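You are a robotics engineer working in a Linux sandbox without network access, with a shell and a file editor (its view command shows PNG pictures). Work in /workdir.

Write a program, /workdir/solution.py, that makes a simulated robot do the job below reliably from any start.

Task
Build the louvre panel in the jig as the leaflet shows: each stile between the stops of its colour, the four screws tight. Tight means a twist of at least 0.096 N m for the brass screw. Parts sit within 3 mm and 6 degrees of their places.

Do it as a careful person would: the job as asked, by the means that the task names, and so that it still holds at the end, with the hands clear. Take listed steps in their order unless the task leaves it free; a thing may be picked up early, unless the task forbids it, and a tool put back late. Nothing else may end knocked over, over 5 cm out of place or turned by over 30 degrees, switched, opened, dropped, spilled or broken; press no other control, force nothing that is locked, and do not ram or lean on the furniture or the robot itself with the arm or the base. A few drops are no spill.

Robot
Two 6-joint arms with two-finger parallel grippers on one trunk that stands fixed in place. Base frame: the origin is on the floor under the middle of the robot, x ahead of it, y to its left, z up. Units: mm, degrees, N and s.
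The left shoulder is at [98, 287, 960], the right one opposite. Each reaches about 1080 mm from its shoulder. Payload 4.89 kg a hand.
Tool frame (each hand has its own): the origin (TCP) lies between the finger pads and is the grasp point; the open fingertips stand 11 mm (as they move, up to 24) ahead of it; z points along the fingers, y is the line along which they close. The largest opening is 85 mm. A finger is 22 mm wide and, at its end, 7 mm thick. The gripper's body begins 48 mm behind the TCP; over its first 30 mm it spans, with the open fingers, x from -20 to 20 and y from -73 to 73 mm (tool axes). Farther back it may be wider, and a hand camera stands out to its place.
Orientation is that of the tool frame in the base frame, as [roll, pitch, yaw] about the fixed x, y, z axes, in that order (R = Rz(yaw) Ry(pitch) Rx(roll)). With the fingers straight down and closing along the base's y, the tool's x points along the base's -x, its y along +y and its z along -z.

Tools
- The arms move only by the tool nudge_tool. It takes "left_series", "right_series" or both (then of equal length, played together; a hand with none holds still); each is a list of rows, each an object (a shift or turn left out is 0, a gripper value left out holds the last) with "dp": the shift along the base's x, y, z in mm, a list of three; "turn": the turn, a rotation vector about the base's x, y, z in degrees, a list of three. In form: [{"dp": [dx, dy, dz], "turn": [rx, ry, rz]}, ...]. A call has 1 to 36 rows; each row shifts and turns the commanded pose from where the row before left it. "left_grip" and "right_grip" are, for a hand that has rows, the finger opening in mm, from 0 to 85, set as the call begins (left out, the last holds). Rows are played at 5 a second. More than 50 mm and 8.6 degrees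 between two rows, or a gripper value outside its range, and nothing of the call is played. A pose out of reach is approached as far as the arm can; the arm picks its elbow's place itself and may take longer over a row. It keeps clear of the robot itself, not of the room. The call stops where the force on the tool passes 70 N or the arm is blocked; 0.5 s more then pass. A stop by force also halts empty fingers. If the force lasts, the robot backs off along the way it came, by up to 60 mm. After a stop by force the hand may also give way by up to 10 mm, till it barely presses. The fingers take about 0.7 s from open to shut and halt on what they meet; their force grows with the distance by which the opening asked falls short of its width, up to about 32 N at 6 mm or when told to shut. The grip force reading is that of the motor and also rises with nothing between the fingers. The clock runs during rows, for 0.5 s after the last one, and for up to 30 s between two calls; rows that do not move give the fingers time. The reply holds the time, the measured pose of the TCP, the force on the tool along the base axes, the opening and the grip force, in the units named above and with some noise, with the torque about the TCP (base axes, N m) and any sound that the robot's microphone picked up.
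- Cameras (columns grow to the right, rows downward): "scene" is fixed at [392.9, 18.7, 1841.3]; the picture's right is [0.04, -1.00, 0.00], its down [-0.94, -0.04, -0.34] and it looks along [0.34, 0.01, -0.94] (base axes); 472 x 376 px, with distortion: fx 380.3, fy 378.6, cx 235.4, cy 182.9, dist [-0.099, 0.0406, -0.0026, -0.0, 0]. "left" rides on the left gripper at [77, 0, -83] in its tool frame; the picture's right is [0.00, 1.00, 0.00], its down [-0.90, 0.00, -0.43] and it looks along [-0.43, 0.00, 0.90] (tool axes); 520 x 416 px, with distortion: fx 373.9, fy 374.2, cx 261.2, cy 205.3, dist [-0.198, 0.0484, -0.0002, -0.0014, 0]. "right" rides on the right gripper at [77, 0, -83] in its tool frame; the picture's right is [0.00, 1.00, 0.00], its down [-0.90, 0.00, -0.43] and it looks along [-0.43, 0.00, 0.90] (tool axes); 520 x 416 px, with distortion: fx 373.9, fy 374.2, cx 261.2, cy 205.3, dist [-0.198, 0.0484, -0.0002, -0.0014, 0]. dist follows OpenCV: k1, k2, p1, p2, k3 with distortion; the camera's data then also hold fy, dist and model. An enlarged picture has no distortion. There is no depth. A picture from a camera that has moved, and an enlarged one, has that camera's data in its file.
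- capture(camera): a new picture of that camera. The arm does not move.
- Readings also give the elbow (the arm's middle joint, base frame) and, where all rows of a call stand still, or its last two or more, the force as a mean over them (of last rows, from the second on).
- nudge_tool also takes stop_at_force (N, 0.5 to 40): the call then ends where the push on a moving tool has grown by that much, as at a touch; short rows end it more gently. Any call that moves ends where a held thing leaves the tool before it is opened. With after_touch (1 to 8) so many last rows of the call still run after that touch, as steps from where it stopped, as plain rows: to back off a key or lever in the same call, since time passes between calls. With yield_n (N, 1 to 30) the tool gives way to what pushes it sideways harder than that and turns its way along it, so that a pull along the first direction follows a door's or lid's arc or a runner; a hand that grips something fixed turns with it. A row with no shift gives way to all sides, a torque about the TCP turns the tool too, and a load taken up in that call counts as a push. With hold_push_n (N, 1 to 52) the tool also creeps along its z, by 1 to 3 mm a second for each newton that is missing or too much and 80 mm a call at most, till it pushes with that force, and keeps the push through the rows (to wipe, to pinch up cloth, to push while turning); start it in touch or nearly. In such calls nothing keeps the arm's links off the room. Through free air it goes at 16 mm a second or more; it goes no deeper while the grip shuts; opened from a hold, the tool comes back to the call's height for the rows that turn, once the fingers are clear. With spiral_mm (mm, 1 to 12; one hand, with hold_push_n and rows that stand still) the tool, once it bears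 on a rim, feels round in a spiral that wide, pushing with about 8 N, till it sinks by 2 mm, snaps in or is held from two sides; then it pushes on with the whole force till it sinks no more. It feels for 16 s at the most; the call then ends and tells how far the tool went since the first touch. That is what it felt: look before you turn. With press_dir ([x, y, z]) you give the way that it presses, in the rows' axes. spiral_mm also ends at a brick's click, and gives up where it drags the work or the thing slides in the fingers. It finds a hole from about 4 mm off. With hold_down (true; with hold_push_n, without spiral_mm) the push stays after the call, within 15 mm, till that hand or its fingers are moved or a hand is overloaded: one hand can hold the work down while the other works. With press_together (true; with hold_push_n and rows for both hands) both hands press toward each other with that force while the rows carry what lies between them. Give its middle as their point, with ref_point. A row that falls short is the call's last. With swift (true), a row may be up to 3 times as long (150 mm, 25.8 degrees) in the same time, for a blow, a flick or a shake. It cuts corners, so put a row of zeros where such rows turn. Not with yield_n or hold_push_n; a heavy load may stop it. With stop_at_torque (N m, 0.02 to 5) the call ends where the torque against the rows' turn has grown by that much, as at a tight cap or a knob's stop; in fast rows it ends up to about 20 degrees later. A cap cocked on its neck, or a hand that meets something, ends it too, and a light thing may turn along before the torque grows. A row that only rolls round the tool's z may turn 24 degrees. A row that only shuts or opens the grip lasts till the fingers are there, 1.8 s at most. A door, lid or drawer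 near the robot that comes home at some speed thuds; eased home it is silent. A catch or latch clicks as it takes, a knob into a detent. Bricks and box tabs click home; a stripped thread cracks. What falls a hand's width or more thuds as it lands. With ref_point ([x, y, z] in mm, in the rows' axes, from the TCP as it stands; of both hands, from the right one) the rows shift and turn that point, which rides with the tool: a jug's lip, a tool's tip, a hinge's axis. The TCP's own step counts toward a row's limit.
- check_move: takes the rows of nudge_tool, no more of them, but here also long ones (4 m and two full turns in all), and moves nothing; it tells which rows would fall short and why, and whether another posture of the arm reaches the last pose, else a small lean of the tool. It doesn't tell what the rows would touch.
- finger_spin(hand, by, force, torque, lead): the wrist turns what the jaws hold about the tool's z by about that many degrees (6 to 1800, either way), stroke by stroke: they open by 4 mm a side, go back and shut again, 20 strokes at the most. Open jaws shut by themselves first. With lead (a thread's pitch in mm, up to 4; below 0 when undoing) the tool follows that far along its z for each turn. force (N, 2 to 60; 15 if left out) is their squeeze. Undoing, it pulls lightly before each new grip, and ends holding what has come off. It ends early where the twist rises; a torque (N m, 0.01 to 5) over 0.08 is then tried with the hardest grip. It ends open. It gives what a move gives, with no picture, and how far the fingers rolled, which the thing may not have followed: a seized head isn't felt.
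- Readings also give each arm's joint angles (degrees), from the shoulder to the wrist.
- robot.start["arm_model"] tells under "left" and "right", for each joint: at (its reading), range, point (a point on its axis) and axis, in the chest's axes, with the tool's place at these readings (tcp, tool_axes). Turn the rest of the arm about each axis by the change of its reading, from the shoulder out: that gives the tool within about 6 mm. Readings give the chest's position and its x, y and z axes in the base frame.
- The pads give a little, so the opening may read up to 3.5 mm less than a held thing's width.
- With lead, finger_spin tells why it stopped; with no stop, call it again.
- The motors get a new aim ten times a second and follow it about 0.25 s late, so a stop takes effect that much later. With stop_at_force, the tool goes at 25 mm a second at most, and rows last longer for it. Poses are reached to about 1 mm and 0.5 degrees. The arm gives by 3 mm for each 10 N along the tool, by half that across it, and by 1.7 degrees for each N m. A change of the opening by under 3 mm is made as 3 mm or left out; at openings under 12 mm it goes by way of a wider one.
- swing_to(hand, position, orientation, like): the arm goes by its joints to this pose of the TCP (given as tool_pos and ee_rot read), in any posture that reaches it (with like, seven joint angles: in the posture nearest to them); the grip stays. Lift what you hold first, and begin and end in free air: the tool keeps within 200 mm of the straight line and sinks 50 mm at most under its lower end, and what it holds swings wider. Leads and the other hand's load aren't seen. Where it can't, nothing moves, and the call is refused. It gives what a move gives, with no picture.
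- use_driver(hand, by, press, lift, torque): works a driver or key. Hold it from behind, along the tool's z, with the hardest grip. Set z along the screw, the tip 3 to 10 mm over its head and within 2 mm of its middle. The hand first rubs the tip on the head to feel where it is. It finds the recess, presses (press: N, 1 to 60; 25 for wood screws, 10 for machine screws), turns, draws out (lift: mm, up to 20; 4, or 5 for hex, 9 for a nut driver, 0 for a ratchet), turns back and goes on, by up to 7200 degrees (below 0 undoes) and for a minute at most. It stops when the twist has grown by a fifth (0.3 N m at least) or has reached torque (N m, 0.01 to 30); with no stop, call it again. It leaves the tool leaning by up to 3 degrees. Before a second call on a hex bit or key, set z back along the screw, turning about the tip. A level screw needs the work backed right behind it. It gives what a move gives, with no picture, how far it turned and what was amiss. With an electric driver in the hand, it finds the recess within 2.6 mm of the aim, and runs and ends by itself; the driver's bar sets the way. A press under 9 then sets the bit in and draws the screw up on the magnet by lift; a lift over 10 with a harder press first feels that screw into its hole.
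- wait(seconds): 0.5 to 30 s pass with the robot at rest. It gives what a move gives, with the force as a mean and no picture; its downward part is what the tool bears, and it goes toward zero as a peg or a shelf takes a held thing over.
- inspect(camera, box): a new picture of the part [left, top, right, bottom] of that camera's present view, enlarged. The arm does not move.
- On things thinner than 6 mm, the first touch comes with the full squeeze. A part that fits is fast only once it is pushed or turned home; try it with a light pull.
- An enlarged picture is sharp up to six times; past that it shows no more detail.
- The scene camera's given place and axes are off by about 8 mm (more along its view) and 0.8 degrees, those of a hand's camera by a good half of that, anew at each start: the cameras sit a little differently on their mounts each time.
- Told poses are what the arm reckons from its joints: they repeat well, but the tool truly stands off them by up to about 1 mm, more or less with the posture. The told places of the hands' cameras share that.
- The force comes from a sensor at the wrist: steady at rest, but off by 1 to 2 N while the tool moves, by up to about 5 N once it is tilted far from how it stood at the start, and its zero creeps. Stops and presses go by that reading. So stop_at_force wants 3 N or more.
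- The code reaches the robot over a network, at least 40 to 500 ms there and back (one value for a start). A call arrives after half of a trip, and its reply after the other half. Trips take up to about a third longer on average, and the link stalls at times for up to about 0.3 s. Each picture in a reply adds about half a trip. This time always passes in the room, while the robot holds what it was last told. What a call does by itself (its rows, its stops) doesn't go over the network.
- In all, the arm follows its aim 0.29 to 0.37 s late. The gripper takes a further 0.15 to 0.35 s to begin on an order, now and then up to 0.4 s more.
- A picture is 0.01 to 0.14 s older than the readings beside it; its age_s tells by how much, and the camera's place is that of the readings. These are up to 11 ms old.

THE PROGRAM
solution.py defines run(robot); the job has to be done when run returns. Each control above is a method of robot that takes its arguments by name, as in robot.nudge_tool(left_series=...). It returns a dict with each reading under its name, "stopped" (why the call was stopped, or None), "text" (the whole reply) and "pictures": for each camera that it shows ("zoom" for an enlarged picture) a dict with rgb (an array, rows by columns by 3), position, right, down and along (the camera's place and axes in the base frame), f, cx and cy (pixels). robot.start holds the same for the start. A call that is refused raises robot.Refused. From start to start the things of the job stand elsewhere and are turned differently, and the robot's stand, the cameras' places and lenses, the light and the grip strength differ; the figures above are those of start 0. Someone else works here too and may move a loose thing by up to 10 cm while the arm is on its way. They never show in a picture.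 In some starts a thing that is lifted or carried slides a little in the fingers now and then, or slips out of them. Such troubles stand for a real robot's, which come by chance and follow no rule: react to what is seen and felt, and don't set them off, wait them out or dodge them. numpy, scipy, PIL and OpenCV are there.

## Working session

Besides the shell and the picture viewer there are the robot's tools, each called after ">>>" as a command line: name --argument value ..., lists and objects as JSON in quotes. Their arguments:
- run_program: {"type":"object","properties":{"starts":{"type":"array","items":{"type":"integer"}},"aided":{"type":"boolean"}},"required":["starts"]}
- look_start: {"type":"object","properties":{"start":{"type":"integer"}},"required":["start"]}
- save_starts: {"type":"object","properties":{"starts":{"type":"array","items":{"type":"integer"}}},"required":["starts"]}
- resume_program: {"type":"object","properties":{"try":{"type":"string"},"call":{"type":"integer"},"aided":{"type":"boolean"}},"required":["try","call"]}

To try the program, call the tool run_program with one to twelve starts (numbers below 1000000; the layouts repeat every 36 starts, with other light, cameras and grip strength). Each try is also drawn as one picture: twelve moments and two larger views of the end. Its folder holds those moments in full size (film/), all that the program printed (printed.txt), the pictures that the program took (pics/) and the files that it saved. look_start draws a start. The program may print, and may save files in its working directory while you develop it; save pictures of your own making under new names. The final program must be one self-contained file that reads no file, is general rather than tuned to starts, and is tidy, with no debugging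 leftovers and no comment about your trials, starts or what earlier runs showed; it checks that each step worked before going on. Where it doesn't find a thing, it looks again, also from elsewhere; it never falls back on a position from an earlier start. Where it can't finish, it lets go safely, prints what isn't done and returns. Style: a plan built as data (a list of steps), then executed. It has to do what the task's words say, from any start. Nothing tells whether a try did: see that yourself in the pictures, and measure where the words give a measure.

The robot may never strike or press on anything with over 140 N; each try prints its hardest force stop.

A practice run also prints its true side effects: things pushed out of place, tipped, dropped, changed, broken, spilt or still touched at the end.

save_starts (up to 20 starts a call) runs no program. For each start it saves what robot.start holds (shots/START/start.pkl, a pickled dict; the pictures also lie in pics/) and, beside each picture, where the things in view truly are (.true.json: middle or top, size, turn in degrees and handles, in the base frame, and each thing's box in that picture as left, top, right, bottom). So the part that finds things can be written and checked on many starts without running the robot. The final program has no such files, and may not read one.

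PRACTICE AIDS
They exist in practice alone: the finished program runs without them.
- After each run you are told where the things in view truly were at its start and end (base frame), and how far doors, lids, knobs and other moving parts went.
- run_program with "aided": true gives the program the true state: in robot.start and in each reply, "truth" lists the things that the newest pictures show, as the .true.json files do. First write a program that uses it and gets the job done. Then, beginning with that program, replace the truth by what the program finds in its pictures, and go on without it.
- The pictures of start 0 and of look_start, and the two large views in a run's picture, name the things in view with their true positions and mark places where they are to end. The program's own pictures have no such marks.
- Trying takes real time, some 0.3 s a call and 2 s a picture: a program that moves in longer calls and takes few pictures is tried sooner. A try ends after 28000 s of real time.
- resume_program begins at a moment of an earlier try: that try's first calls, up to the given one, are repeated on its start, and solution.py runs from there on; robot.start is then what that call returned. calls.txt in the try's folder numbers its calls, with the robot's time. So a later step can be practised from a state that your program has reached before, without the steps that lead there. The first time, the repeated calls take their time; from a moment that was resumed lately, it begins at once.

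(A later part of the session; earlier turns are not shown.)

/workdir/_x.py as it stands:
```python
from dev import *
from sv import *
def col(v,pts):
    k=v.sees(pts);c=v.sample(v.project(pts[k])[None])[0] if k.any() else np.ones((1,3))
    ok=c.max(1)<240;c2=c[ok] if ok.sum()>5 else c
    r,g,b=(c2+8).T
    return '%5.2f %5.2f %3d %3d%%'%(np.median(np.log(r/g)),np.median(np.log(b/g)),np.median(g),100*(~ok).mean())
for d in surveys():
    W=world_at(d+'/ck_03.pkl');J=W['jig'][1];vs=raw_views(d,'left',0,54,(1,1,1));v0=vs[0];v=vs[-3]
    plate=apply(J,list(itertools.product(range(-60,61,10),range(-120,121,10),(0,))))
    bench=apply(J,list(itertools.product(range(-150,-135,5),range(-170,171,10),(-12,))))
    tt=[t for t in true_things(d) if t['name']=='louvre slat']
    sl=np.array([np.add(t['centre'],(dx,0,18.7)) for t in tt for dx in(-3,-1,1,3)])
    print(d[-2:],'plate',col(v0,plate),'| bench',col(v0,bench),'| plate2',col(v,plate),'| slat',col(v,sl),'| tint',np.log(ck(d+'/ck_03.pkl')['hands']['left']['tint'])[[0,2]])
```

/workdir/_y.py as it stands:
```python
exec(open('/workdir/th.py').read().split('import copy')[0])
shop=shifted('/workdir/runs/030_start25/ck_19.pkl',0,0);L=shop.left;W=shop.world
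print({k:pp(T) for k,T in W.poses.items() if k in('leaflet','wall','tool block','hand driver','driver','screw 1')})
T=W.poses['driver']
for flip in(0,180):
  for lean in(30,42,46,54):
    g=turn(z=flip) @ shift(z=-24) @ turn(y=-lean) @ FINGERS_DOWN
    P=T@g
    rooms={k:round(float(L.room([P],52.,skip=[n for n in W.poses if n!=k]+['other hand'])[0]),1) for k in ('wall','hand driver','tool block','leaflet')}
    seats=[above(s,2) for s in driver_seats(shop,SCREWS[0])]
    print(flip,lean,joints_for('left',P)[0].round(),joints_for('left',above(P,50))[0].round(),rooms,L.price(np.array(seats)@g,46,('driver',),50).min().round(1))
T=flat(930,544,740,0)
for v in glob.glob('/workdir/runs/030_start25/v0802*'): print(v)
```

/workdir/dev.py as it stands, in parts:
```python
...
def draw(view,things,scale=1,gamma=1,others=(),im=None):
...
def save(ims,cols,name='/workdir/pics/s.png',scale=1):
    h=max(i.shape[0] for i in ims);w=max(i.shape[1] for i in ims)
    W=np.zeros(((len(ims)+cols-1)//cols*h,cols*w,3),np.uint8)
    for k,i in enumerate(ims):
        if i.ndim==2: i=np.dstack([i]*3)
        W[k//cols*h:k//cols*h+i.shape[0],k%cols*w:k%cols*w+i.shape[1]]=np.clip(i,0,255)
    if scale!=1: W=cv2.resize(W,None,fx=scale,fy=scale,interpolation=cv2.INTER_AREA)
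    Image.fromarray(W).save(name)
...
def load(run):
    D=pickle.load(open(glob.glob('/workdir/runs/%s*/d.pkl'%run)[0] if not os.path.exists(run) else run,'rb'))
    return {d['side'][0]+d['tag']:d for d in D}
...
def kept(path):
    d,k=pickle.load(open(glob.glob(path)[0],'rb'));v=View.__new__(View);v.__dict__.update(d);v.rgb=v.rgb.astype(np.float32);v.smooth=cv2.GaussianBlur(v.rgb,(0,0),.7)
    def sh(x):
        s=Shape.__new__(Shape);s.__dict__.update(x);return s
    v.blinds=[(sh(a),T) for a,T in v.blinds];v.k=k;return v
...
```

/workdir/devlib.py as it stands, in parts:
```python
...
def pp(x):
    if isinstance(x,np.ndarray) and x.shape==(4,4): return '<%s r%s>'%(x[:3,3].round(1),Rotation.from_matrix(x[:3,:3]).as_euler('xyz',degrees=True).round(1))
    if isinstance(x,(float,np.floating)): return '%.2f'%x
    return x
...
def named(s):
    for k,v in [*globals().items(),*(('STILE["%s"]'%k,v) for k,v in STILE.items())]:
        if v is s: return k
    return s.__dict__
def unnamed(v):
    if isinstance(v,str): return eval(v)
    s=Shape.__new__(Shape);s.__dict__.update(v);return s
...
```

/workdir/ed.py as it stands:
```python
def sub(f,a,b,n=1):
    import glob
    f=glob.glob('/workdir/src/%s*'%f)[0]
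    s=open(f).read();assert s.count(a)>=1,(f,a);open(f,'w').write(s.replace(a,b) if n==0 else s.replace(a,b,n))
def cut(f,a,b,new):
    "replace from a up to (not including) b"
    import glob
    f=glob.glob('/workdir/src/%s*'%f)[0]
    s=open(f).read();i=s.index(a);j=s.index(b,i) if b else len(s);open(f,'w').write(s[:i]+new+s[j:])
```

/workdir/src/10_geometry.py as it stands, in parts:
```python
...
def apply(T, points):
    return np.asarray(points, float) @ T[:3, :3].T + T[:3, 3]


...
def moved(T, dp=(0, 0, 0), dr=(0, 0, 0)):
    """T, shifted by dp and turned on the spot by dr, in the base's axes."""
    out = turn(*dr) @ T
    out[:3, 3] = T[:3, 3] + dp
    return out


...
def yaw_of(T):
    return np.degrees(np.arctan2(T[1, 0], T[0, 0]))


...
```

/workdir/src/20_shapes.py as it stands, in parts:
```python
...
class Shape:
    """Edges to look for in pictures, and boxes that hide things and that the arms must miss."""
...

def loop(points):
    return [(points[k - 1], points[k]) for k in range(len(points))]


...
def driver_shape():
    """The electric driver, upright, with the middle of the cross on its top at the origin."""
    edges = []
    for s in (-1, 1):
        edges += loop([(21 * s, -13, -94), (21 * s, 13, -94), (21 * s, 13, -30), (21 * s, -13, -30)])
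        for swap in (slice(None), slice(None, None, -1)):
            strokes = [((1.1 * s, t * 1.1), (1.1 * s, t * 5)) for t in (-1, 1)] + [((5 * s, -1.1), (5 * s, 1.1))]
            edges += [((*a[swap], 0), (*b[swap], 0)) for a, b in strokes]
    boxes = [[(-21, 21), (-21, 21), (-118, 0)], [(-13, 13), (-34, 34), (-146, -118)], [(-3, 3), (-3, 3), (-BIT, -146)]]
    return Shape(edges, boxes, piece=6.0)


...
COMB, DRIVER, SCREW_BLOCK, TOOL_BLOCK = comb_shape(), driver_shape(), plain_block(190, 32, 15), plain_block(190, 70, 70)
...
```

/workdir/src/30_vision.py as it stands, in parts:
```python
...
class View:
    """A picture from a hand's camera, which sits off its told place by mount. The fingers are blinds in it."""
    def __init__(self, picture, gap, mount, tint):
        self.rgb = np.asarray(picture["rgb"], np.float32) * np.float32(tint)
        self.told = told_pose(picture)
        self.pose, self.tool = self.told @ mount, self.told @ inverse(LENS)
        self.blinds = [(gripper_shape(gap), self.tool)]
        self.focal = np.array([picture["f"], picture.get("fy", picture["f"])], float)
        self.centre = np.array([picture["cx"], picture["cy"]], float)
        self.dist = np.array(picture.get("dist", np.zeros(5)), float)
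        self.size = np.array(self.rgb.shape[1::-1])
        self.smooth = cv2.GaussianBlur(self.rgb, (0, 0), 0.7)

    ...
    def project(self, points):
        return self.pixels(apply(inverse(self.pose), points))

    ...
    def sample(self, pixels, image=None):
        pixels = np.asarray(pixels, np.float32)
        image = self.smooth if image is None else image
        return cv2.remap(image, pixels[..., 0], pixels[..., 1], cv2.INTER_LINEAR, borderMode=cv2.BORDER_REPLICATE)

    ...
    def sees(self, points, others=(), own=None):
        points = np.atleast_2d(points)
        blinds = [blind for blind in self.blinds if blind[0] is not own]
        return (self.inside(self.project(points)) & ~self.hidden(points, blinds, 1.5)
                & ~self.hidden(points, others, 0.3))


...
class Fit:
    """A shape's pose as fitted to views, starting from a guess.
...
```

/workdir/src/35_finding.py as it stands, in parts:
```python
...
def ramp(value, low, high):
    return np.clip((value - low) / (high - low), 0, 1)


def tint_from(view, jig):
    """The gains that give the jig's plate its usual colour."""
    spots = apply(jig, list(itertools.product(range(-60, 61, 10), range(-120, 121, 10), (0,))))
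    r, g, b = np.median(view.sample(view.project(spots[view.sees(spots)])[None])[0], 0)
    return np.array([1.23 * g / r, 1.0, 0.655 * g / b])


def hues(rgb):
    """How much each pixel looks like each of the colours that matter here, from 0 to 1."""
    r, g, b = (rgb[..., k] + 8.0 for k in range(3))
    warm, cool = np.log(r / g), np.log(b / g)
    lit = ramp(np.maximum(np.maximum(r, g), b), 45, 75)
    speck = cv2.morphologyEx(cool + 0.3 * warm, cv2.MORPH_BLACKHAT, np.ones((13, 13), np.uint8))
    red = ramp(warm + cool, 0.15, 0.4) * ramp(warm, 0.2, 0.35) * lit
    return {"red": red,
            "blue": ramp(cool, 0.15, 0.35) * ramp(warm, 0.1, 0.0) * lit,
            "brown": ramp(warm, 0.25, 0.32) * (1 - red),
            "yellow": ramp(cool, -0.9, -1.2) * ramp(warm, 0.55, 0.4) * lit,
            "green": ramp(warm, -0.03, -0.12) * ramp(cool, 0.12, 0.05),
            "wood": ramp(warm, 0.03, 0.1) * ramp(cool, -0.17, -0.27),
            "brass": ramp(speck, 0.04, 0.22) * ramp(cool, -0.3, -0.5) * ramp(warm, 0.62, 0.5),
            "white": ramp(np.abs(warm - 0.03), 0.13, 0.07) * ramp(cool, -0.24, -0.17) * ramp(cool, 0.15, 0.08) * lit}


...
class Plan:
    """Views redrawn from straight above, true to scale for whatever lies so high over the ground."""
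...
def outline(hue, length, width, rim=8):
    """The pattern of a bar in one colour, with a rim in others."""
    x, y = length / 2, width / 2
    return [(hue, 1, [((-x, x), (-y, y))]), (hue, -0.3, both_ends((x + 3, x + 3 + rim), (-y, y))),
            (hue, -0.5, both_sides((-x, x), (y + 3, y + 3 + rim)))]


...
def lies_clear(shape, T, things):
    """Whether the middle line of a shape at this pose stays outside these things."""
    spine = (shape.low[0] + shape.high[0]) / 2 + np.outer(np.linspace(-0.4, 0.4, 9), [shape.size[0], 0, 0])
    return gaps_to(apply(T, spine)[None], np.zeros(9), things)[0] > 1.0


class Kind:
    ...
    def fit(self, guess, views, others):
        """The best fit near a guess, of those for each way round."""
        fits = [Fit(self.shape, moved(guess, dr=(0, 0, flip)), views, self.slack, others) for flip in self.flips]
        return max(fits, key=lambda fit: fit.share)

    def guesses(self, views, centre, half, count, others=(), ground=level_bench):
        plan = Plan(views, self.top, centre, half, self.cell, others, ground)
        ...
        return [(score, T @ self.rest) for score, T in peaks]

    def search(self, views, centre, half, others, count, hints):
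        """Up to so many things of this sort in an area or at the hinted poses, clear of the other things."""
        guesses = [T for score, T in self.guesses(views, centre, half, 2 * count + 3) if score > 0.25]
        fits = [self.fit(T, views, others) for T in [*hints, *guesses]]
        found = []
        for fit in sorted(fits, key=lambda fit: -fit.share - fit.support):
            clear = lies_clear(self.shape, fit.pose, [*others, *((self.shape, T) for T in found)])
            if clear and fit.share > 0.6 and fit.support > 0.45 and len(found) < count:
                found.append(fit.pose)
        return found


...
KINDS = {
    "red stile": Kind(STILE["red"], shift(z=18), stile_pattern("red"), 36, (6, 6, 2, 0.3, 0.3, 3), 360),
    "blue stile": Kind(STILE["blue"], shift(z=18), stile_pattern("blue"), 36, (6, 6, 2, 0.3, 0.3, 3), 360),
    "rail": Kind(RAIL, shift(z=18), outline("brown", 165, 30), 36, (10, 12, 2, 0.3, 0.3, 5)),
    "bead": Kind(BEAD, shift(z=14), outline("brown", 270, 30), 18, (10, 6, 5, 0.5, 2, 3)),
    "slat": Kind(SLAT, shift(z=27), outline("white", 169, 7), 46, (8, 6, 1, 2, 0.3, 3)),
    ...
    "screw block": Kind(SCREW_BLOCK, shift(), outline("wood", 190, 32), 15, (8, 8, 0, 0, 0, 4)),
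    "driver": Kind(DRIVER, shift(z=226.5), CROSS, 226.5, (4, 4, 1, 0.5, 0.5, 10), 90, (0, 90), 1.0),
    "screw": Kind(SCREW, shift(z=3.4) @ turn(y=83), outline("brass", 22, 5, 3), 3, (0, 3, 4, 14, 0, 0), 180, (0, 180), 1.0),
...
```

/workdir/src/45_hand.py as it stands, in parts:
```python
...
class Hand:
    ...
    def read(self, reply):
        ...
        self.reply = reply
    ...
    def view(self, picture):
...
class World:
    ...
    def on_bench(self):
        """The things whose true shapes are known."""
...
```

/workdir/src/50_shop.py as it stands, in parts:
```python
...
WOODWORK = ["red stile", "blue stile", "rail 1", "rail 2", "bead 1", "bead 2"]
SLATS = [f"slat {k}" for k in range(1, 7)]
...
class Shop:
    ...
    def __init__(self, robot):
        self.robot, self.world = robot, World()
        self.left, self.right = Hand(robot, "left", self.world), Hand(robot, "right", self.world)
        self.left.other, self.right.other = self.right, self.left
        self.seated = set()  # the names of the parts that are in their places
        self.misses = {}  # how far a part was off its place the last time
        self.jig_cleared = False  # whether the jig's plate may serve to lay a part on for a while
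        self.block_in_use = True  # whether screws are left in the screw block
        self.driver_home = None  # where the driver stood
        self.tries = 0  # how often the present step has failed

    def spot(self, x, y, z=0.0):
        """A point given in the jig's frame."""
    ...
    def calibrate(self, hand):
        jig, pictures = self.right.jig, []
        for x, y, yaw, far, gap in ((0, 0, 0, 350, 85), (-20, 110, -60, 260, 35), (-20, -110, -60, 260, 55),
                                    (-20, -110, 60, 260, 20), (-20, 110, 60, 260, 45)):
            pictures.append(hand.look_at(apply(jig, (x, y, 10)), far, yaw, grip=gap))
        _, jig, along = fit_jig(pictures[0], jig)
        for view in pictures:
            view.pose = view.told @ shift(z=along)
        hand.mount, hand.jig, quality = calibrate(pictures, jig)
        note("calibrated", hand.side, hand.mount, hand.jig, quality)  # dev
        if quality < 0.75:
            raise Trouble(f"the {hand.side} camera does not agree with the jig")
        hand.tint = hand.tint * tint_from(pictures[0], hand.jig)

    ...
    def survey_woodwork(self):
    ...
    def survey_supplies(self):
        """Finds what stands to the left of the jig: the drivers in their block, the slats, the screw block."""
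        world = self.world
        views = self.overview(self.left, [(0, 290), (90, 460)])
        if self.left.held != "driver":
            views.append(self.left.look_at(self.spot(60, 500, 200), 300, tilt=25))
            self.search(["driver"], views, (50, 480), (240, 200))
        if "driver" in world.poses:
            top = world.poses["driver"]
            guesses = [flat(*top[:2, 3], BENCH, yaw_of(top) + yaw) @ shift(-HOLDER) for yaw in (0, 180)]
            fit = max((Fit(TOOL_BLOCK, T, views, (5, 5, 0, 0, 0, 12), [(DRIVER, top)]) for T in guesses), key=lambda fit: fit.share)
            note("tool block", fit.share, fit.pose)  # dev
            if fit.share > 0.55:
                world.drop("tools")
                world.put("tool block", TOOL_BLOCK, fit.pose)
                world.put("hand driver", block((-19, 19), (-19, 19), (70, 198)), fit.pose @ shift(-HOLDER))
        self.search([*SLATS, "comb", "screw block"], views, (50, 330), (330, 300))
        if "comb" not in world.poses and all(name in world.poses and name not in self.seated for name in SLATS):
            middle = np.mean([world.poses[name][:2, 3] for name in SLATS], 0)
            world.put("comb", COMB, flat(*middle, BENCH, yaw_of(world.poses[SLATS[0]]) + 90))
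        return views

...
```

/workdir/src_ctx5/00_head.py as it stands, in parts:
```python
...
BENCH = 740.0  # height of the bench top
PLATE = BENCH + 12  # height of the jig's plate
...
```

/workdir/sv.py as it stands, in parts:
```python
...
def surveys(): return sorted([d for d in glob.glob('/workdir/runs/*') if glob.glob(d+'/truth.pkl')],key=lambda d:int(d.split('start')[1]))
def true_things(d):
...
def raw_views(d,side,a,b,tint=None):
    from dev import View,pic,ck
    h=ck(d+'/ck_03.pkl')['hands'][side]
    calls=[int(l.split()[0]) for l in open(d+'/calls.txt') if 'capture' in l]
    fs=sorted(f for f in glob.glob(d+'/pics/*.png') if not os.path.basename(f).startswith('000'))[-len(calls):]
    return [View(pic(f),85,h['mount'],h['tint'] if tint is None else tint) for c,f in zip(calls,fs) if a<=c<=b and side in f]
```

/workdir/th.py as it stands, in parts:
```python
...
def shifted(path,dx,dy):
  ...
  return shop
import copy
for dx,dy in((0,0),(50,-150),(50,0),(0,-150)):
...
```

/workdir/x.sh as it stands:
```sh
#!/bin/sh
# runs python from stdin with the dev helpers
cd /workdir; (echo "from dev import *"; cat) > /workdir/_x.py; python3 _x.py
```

```bash
cd /workdir && python3 - <<'E'
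from ed import *
cut('35','def tint_from(view, jig):','def hues','''def tint_from(view, jig):
    """The gains that give the bench in front of the jig its usual colour. The view has none applied."""
    spots = apply(jig, list(itertools.product(range(-152, -134, 3), range(-170, 171, 5), (BENCH - PLATE,))))
    colours = view.sample(view.project(spots[view.sees(spots)])[None])[0]
    r, g, b = np.median(colours[colours.max(1) <= np.percentile(colours.max(1), 30)], 0)
    gains = np.array([0.82 * g / r, 1.0, 0.81 * g / b])
    return gains / gains.min()


''')
sub('35','''            "wood": ramp(warm, 0.03, 0.1) * ramp(cool, -0.17, -0.27),''','''            "wood": np.maximum(ramp(warm, 0.03, 0.1) * ramp(cool, -0.17, -0.27), ramp(r, 240, 255)),''')
sub('30','''self.rgb = np.asarray(picture["rgb"], np.float32) * np.float32(tint)''','''self.rgb = np.minimum(np.asarray(picture["rgb"], np.float32) * np.float32(tint), 255)''')
sub('50','''        jig, pictures = self.right.jig, []
''','''        jig, pictures, hand.tint = self.right.jig, [], np.ones(3)
''')
sub('50','hand.tint = hand.tint * tint_from(pictures[0], hand.jig)','hand.tint = tint_from(pictures[0], hand.jig)')
E
cat > sv2.py <<'E'
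exec(open('/workdir/th.py').read().split('import copy')[0])
import json
from PIL import Image
from sv import surveys,true_things
def pic(path):
    j=json.load(open(path[:-4]+'.json'));j['rgb']=np.array(Image.open(path).convert('RGB'));return j
def replay(d,quiet=True):
    "redo the survey's vision on its saved pictures; returns the shop and the views by call number"
    global note,keep
    keep=lambda *a,**k:None
    if quiet: note=lambda *a:None
    shop=shifted(d+'/ck_01.pkl',0,0)
    calls=[int(l.split()[0]) for l in open(d+'/calls.txt') if 'capture' in l]
    fs=sorted(f for f in glob.glob(d+'/pics/*.png') if not os.path.basename(f).startswith('000'))[-len(calls):]
    V={}
    for h,first in((shop.right,len(calls)-21),(shop.left,len(calls)-16)):
        h.tint=tint_from(View(pic(fs[first]),85,h.mount,np.ones(3)),h.jig)
        V.update({k-len(calls)+22:View(pic(f),85,h.mount,h.tint) for k,f in enumerate(fs) if h.side in f})
    queue=[V[k] for k in range(13,19)]
    for h in(shop.left,shop.right): h.look_at=lambda *a,**k:queue.pop(0)
    shop.survey_supplies();shop.survey_woodwork()
    for h in(shop.left,shop.right): del h.look_at
    return shop,V
NEED=WOODWORK+SLATS+['comb','screw block','driver','tool block']
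def check(d):
    shop,V=replay(d);P=shop.world.poses;tt=true_things(d);bad=[]
    pickle.dump(({k:named(v) for k,v in shop.world.shapes.items()},P),open(d+'/redo.pkl','wb'))
    for k in NEED:
        if k not in P: bad.append(k);continue
        key={'driver':'electric cross screwdriver','comb':'slat comb','slat':'louvre slat'}.get(k.split()[0],k)
        ts=[t for t in tt if t['name']==key]
        if len(ts)>=(6 if 'louvre' in key else 1):
            t=min(ts,key=lambda t:np.hypot(*(P[k][:2,3]-t['centre'][:2])));e=np.hypot(*(P[k][:2,3]-t['centre'][:2]));a=(yaw_of(P[k])-t['yaw']+90)%180-90
            if e>4 or(abs(a)>3 and 'louvre' not in key): bad.append((k,round(e),round(a)))
    return d[-2:],bad
def world(d):
    shop=shifted(d+'/ck_03.pkl',0,0);S,P=pickle.load(open(d+'/redo.pkl','rb'))
    shop.world.poses=P;shop.world.shapes={k:unnamed(v) for k,v in S.items()};shop.world.lost={};return shop
def pmap(f,items):
    import multiprocessing as mp
    with mp.get_context('fork').Pool(min(8,os.cpu_count())) as p: return p.map(f,items,1)
E
cat > z.sh <<'E'
#!/bin/sh
# python from stdin with sv2.py (replay/check/world/pmap over the survey runs)
cd /workdir; (echo "exec(open('/workdir/sv2.py').read())"; cat) > /workdir/_z.py; OMP_NUM_THREADS=1 OPENBLAS_NUM_THREADS=1 python3 _z.py
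E
chmod +x z.sh; nproc; time ./z.sh <<'E'
print([r for r in pmap(check,surveys()) if r[1]])
E
```

```text
2
[('39', ['screw block']), ('42', ['tool block']), ('59', ['driver', 'tool block'])]
real	2m12.568s
user	3m54.880s
sys	0m4.366s
```

```bash
cd /workdir && ./z.sh <<'E'
from dev import draw,save,label
ims=[]
for s in(42,59):
    d=glob.glob('runs/03[123]_start%d'%s)[0];shop,V=replay(d);vs=[V[k] for k in(13,14,15)];K=KINDS['driver']
    print([(t['name'][:8],t['centre'],t['yaw']) for t in true_things(d) if 'driver' in t['name'] or 'block' in t['name']])
    for sc,T in K.guesses(vs,shop.spot(50,480),(240,200),3):
        print(s,round(sc,2),pp(T),[(pp(f.pose),round(f.share,2),round(f.support,2)) for f in[Fit(DRIVER,moved(T,dr=(0,0,a)),vs,K.slack) for a in(0,90)]] if sc>.25 else '')
    ims.append(draw(V[15],[]))
d=glob.glob('runs/03[123]_start39')[0];shop,V=replay(d);vs=[V[k] for k in(13,14,15)];K=KINDS['screw block']
for sc,T in K.guesses(vs,shop.spot(50,330),(330,300),5):
    f=K.fit(T,vs,shop.world.on_bench());print(round(sc,2),pp(T),pp(f.pose),round(f.share,2),round(f.support,2))
P=Plan(vs,15,shop.spot(50,330),(330,300));ims.append(P.hue['wood']*255)
save(ims,3)
E
```

```text
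[]
42 0.69 <[901.9 564.4 966.5] r[ 0.  0. 60.]> [('<[899.5 564.  966.4] r[ 0.   0.  51.7]>', np.float64(0.53), np.float64(0.36)), ('<[904.  563.4 966.6] r[  0.1  -0.1 134.9]>', np.float64(0.66), np.float64(0.5))]
42 0.44 <[885.7 560.9 966.5] r[ 0.  0. 15.]> [('<[884.7 559.9 966.6] r[ 0.   0.1 13.9]>', np.float64(0.27), np.float64(0.23)), ('<[881.9 561.6 966.4] r[  0.   0. 105.]>', np.float64(0.45), np.float64(0.18))]
42 0.38 <[864.2 552.1 966.5] r[ 0.  0. 15.]> [('<[868.  548.8 966.5] r[-0.1 -0.2 23.6]>', np.float64(0.31), np.float64(0.17)), ('<[864.5 556.  966.6] r[  0.   -0.1 107.3]>', np.float64(0.39), np.float64(0.31))]
[('cross sc', [827.0, 495.0, 841.0], 36.0)]
59 0.64 <[894.9 542.9 966.5] r[ 0.  0. 75.]> [('<[898.1 539.6 966.5] r[-0.  -0.1 87.5]>', np.float64(0.48), np.float64(0.42)), ('<[895.7 543.3 966.5] r[ -0.   -0.1 153.8]>', np.float64(0.51), np.float64(0.47))]
59 0.46 <[881.2 532.4 966.5] r[ 0.  0. 30.]> [('<[877.3 532.8 966.4] r[ 0.  -0.  23.7]>', np.float64(0.28), np.float64(0.18)), ('<[877.8 530.8 966.3] r[  0.    0.  123.2]>', np.float64(0.42), np.float64(0.29))]
59 0.44 <[861.4 518.7 966.5] r[ 0.  0. 30.]> [('<[862.9 522.  966.6] r[ 0.  -0.  32.1]>', np.float64(0.28), np.float64(0.15)), ('<[861.7 522.3 966.6] r[  0.  -0. 115.]>', np.float64(0.34), np.float64(0.21))]
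0.64 <[744.3  45.  740. ] r[0. 0. 0.]> <[748.5  52.9 740. ] r[-0.  0.  3.]> 0.33 0.22
0.63 <[756.3 471.  740. ] r[0. 0. 0.]> <[756.3 471.  740. ] r[0. 0. 0.]> 0.0 0.0
0.6 <[734.3 151.  740. ] r[0. 0. 0.]> <[727.1 148.1 740. ] r[-0.   0.   0.2]> 0.54 0.33
0.58 <[752.3 151.  740. ] r[0. 0. 0.]> <[759.9 148.4 740. ] r[-0.   0.   0.4]> 0.57 0.4
0.56 <[728.3  47.  740. ] r[0. 0. 0.]> <[727.7  52.  740. ] r[-0.  0.  3.]> 0.23 0.17
```

```bash
cd /workdir && python3 - <<'E'
from ed import *
sub('20','''def loop(points):''','''class Rounded(Shape):
    """A shape whose first box has rounded edges. These show only where they form its outline."""
    RADIUS = 5.0

    def pieces(self, eye):
        edges, core = [], np.array([self.low[0] + self.RADIUS, self.high[0] - self.RADIUS])
        for axis, ends in itertools.product(range(3), itertools.product((0, 1), repeat=2)):
            across = np.delete(np.arange(3), axis)
            way = eye[across] - core[ends, across]
            for a in np.arctan2(*way[::-1]) + np.array([-1, 1]) * np.arccos(min(self.RADIUS / np.hypot(*way), 1)):
                normal, edge = np.array([np.cos(a), np.sin(a)]), core.copy()
                edge[:, across] = core[ends, across] + self.RADIUS * normal
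                edges += [edge] * all((normal > 0) == ends)
        outline, (mids, halves) = Shape(edges, [], 6.0), super().pieces(eye)
        return np.vstack([mids, outline.mids]), np.vstack([halves, outline.halves])


def loop(points):''')
sub('20','return Shape(edges, boxes, piece=6.0)','return Rounded(edges, boxes, piece=6.0)')
sub('35','90, (0, 90), 1.0)','90, range(0, 180, 18), 1.0)')
sub('35','''        guesses = [T for score, T in self.guesses(views, centre, half, 2 * count + 3) if score > 0.25]
        fits = [self.fit(T, views, others) for T in [*hints, *guesses]]''','''        guesses = self.guesses(views, centre, half, 2 * count + 12)
        guesses = [T for score, T in guesses if score > 0.25 and lies_clear(self.shape, T, others)]
        fits = [self.fit(T, views, others) for T in [*hints, *guesses[:2 * count + 3]]]''')
sub('50','views, (50, 330), (330, 300))','views, (50, 390), (330, 240))')
E
./x.sh <<'E'
fs=sorted(glob.glob('runs/030_start25/v*pre_driver*'))[:1]+sorted(glob.glob('runs/02[567]*/v*hover_driver*'))[:2]
def mk(r,low,half):
    S=driver_shape();S.RADIUS=r;S.low[0]=[-half,-half,low];S.high[0]=[half,half,0];return S
V=[kept(f) for f in fs]+[kept(f) for f in sorted(glob.glob('runs/017*/v*_[mz][1-7].pkl'))][:0]
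L=kept('runs/027_start0/v0737_load_driver.pkl');L.blinds=L.blinds[:1];V.append(L)
for r in(3,4,5,6,7):
  for low in(-100,-104,-108,-112,-118):
    print(r,low,np.array([Fit(mk(r,low,21),v.k['T'],[v],(1,1,1,.5,.5,1)).share for v in V]),end=' | ')
  print()
save([draw(v,[(DRIVER,Fit(DRIVER,v.k['T'],[v],(1,1,1,.5,.5,1)).pose)],2)[:,200:840] for v in (V[0],V[1],V[3])],3,scale=.8)
E
```

```text
3 -100 [0.57 0.52 0.56 0.5 ] | 3 -104 [0.55 0.6  0.61 0.52] | 3 -108 [0.63 0.54 0.56 0.49] | 3 -112 [0.59 0.51 0.53 0.51] | 3 -118 [0.57 0.52 0.54 0.47] | 
4 -100 [0.59 0.81 0.76 0.51] | 4 -104 [0.68 0.81 0.73 0.5 ] | 4 -108 [0.64 0.76 0.73 0.55] | 4 -112 [0.62 0.76 0.72 0.49] | 4 -118 [0.56 0.76 0.71 0.49] | 
5 -100 [0.79 0.95 0.96 0.67] | 5 -104 [0.84 0.88 0.89 0.7 ] | 5 -108 [0.85 0.94 0.97 0.79] | 5 -112 [0.77 0.91 0.9  0.66] | 5 -118 [0.71 0.89 0.89 0.72] | 
6 -100 [0.94 1.   1.   0.93] | 6 -104 [0.96 0.93 0.93 0.92] | 6 -108 [0.99 0.97 0.96 1.  ] | 6 -112 [0.94 0.97 0.97 0.92] | 6 -118 [0.87 0.93 0.93 0.88] | 
7 -100 [0.95 1.   1.   0.88] | 7 -104 [0.94 0.93 0.93 0.87] | 7 -108 [0.98 0.98 0.97 0.95] | 7 -112 [0.94 0.97 0.98 0.89] | 7 -118 [0.88 0.94 0.94 0.89] | 
```

```bash
cd /workdir && wc -l src/* && cat r.sh mk.sh z.sh y.sh
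```

```text
    15 src/00_head.py
    90 src/10_geometry.py
   237 src/20_shapes.py
   230 src/30_vision.py
   249 src/35_finding.py
    95 src/40_arms.py
   261 src/45_hand.py
   176 src/50_shop.py
   306 src/55_woodwork.py
   169 src/60_slats.py
   190 src/70_screws.py
   137 src/80_driver.py
    69 src/90_plan.py
  2224 total
#!/bin/sh
# r.sh RUN STEP [extra python]: dev build that resumes RUN before plan step STEP; prints the call number. r.sh - : full dev build
cd /workdir
if [ "$1" = "-" ]; then echo "$2" > /tmp/t.py; else
f=$(ls /workdir/runs/$1*/ck_$(printf %02d $2).pkl | tail -1)
printf "RESUME=('$f',$2)\n$3\n" > /tmp/t.py
python3 -c "import pickle;print('$f',pickle.load(open('$f','rb'))['calls'])"; fi
./mk.sh /tmp/t.py
#!/bin/sh
# usage: mk.sh [dev files]; with no argument builds the final program (lines ending in "# dev" dropped)
cd /workdir
if [ $# -eq 0 ]; then cat src/*.py | grep -v '# dev$' > solution.py; else cat src/*.py devlib.py "$@" > solution.py; fi
python3 -c "import ast;ast.parse(open('/workdir/solution.py').read())"
#!/bin/sh
# python from stdin with sv2.py (replay/check/world/pmap over the survey runs)
cd /workdir; (echo "exec(open('/workdir/sv2.py').read())"; cat) > /workdir/_z.py; OMP_NUM_THREADS=1 OPENBLAS_NUM_THREADS=1 python3 _z.py
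#!/bin/sh
# runs python from stdin with the offline planner
cd /workdir; (echo "exec(open('/workdir/th.py').read().split('import copy')[0])"; cat) > /workdir/_y.py; python3 _y.py
```

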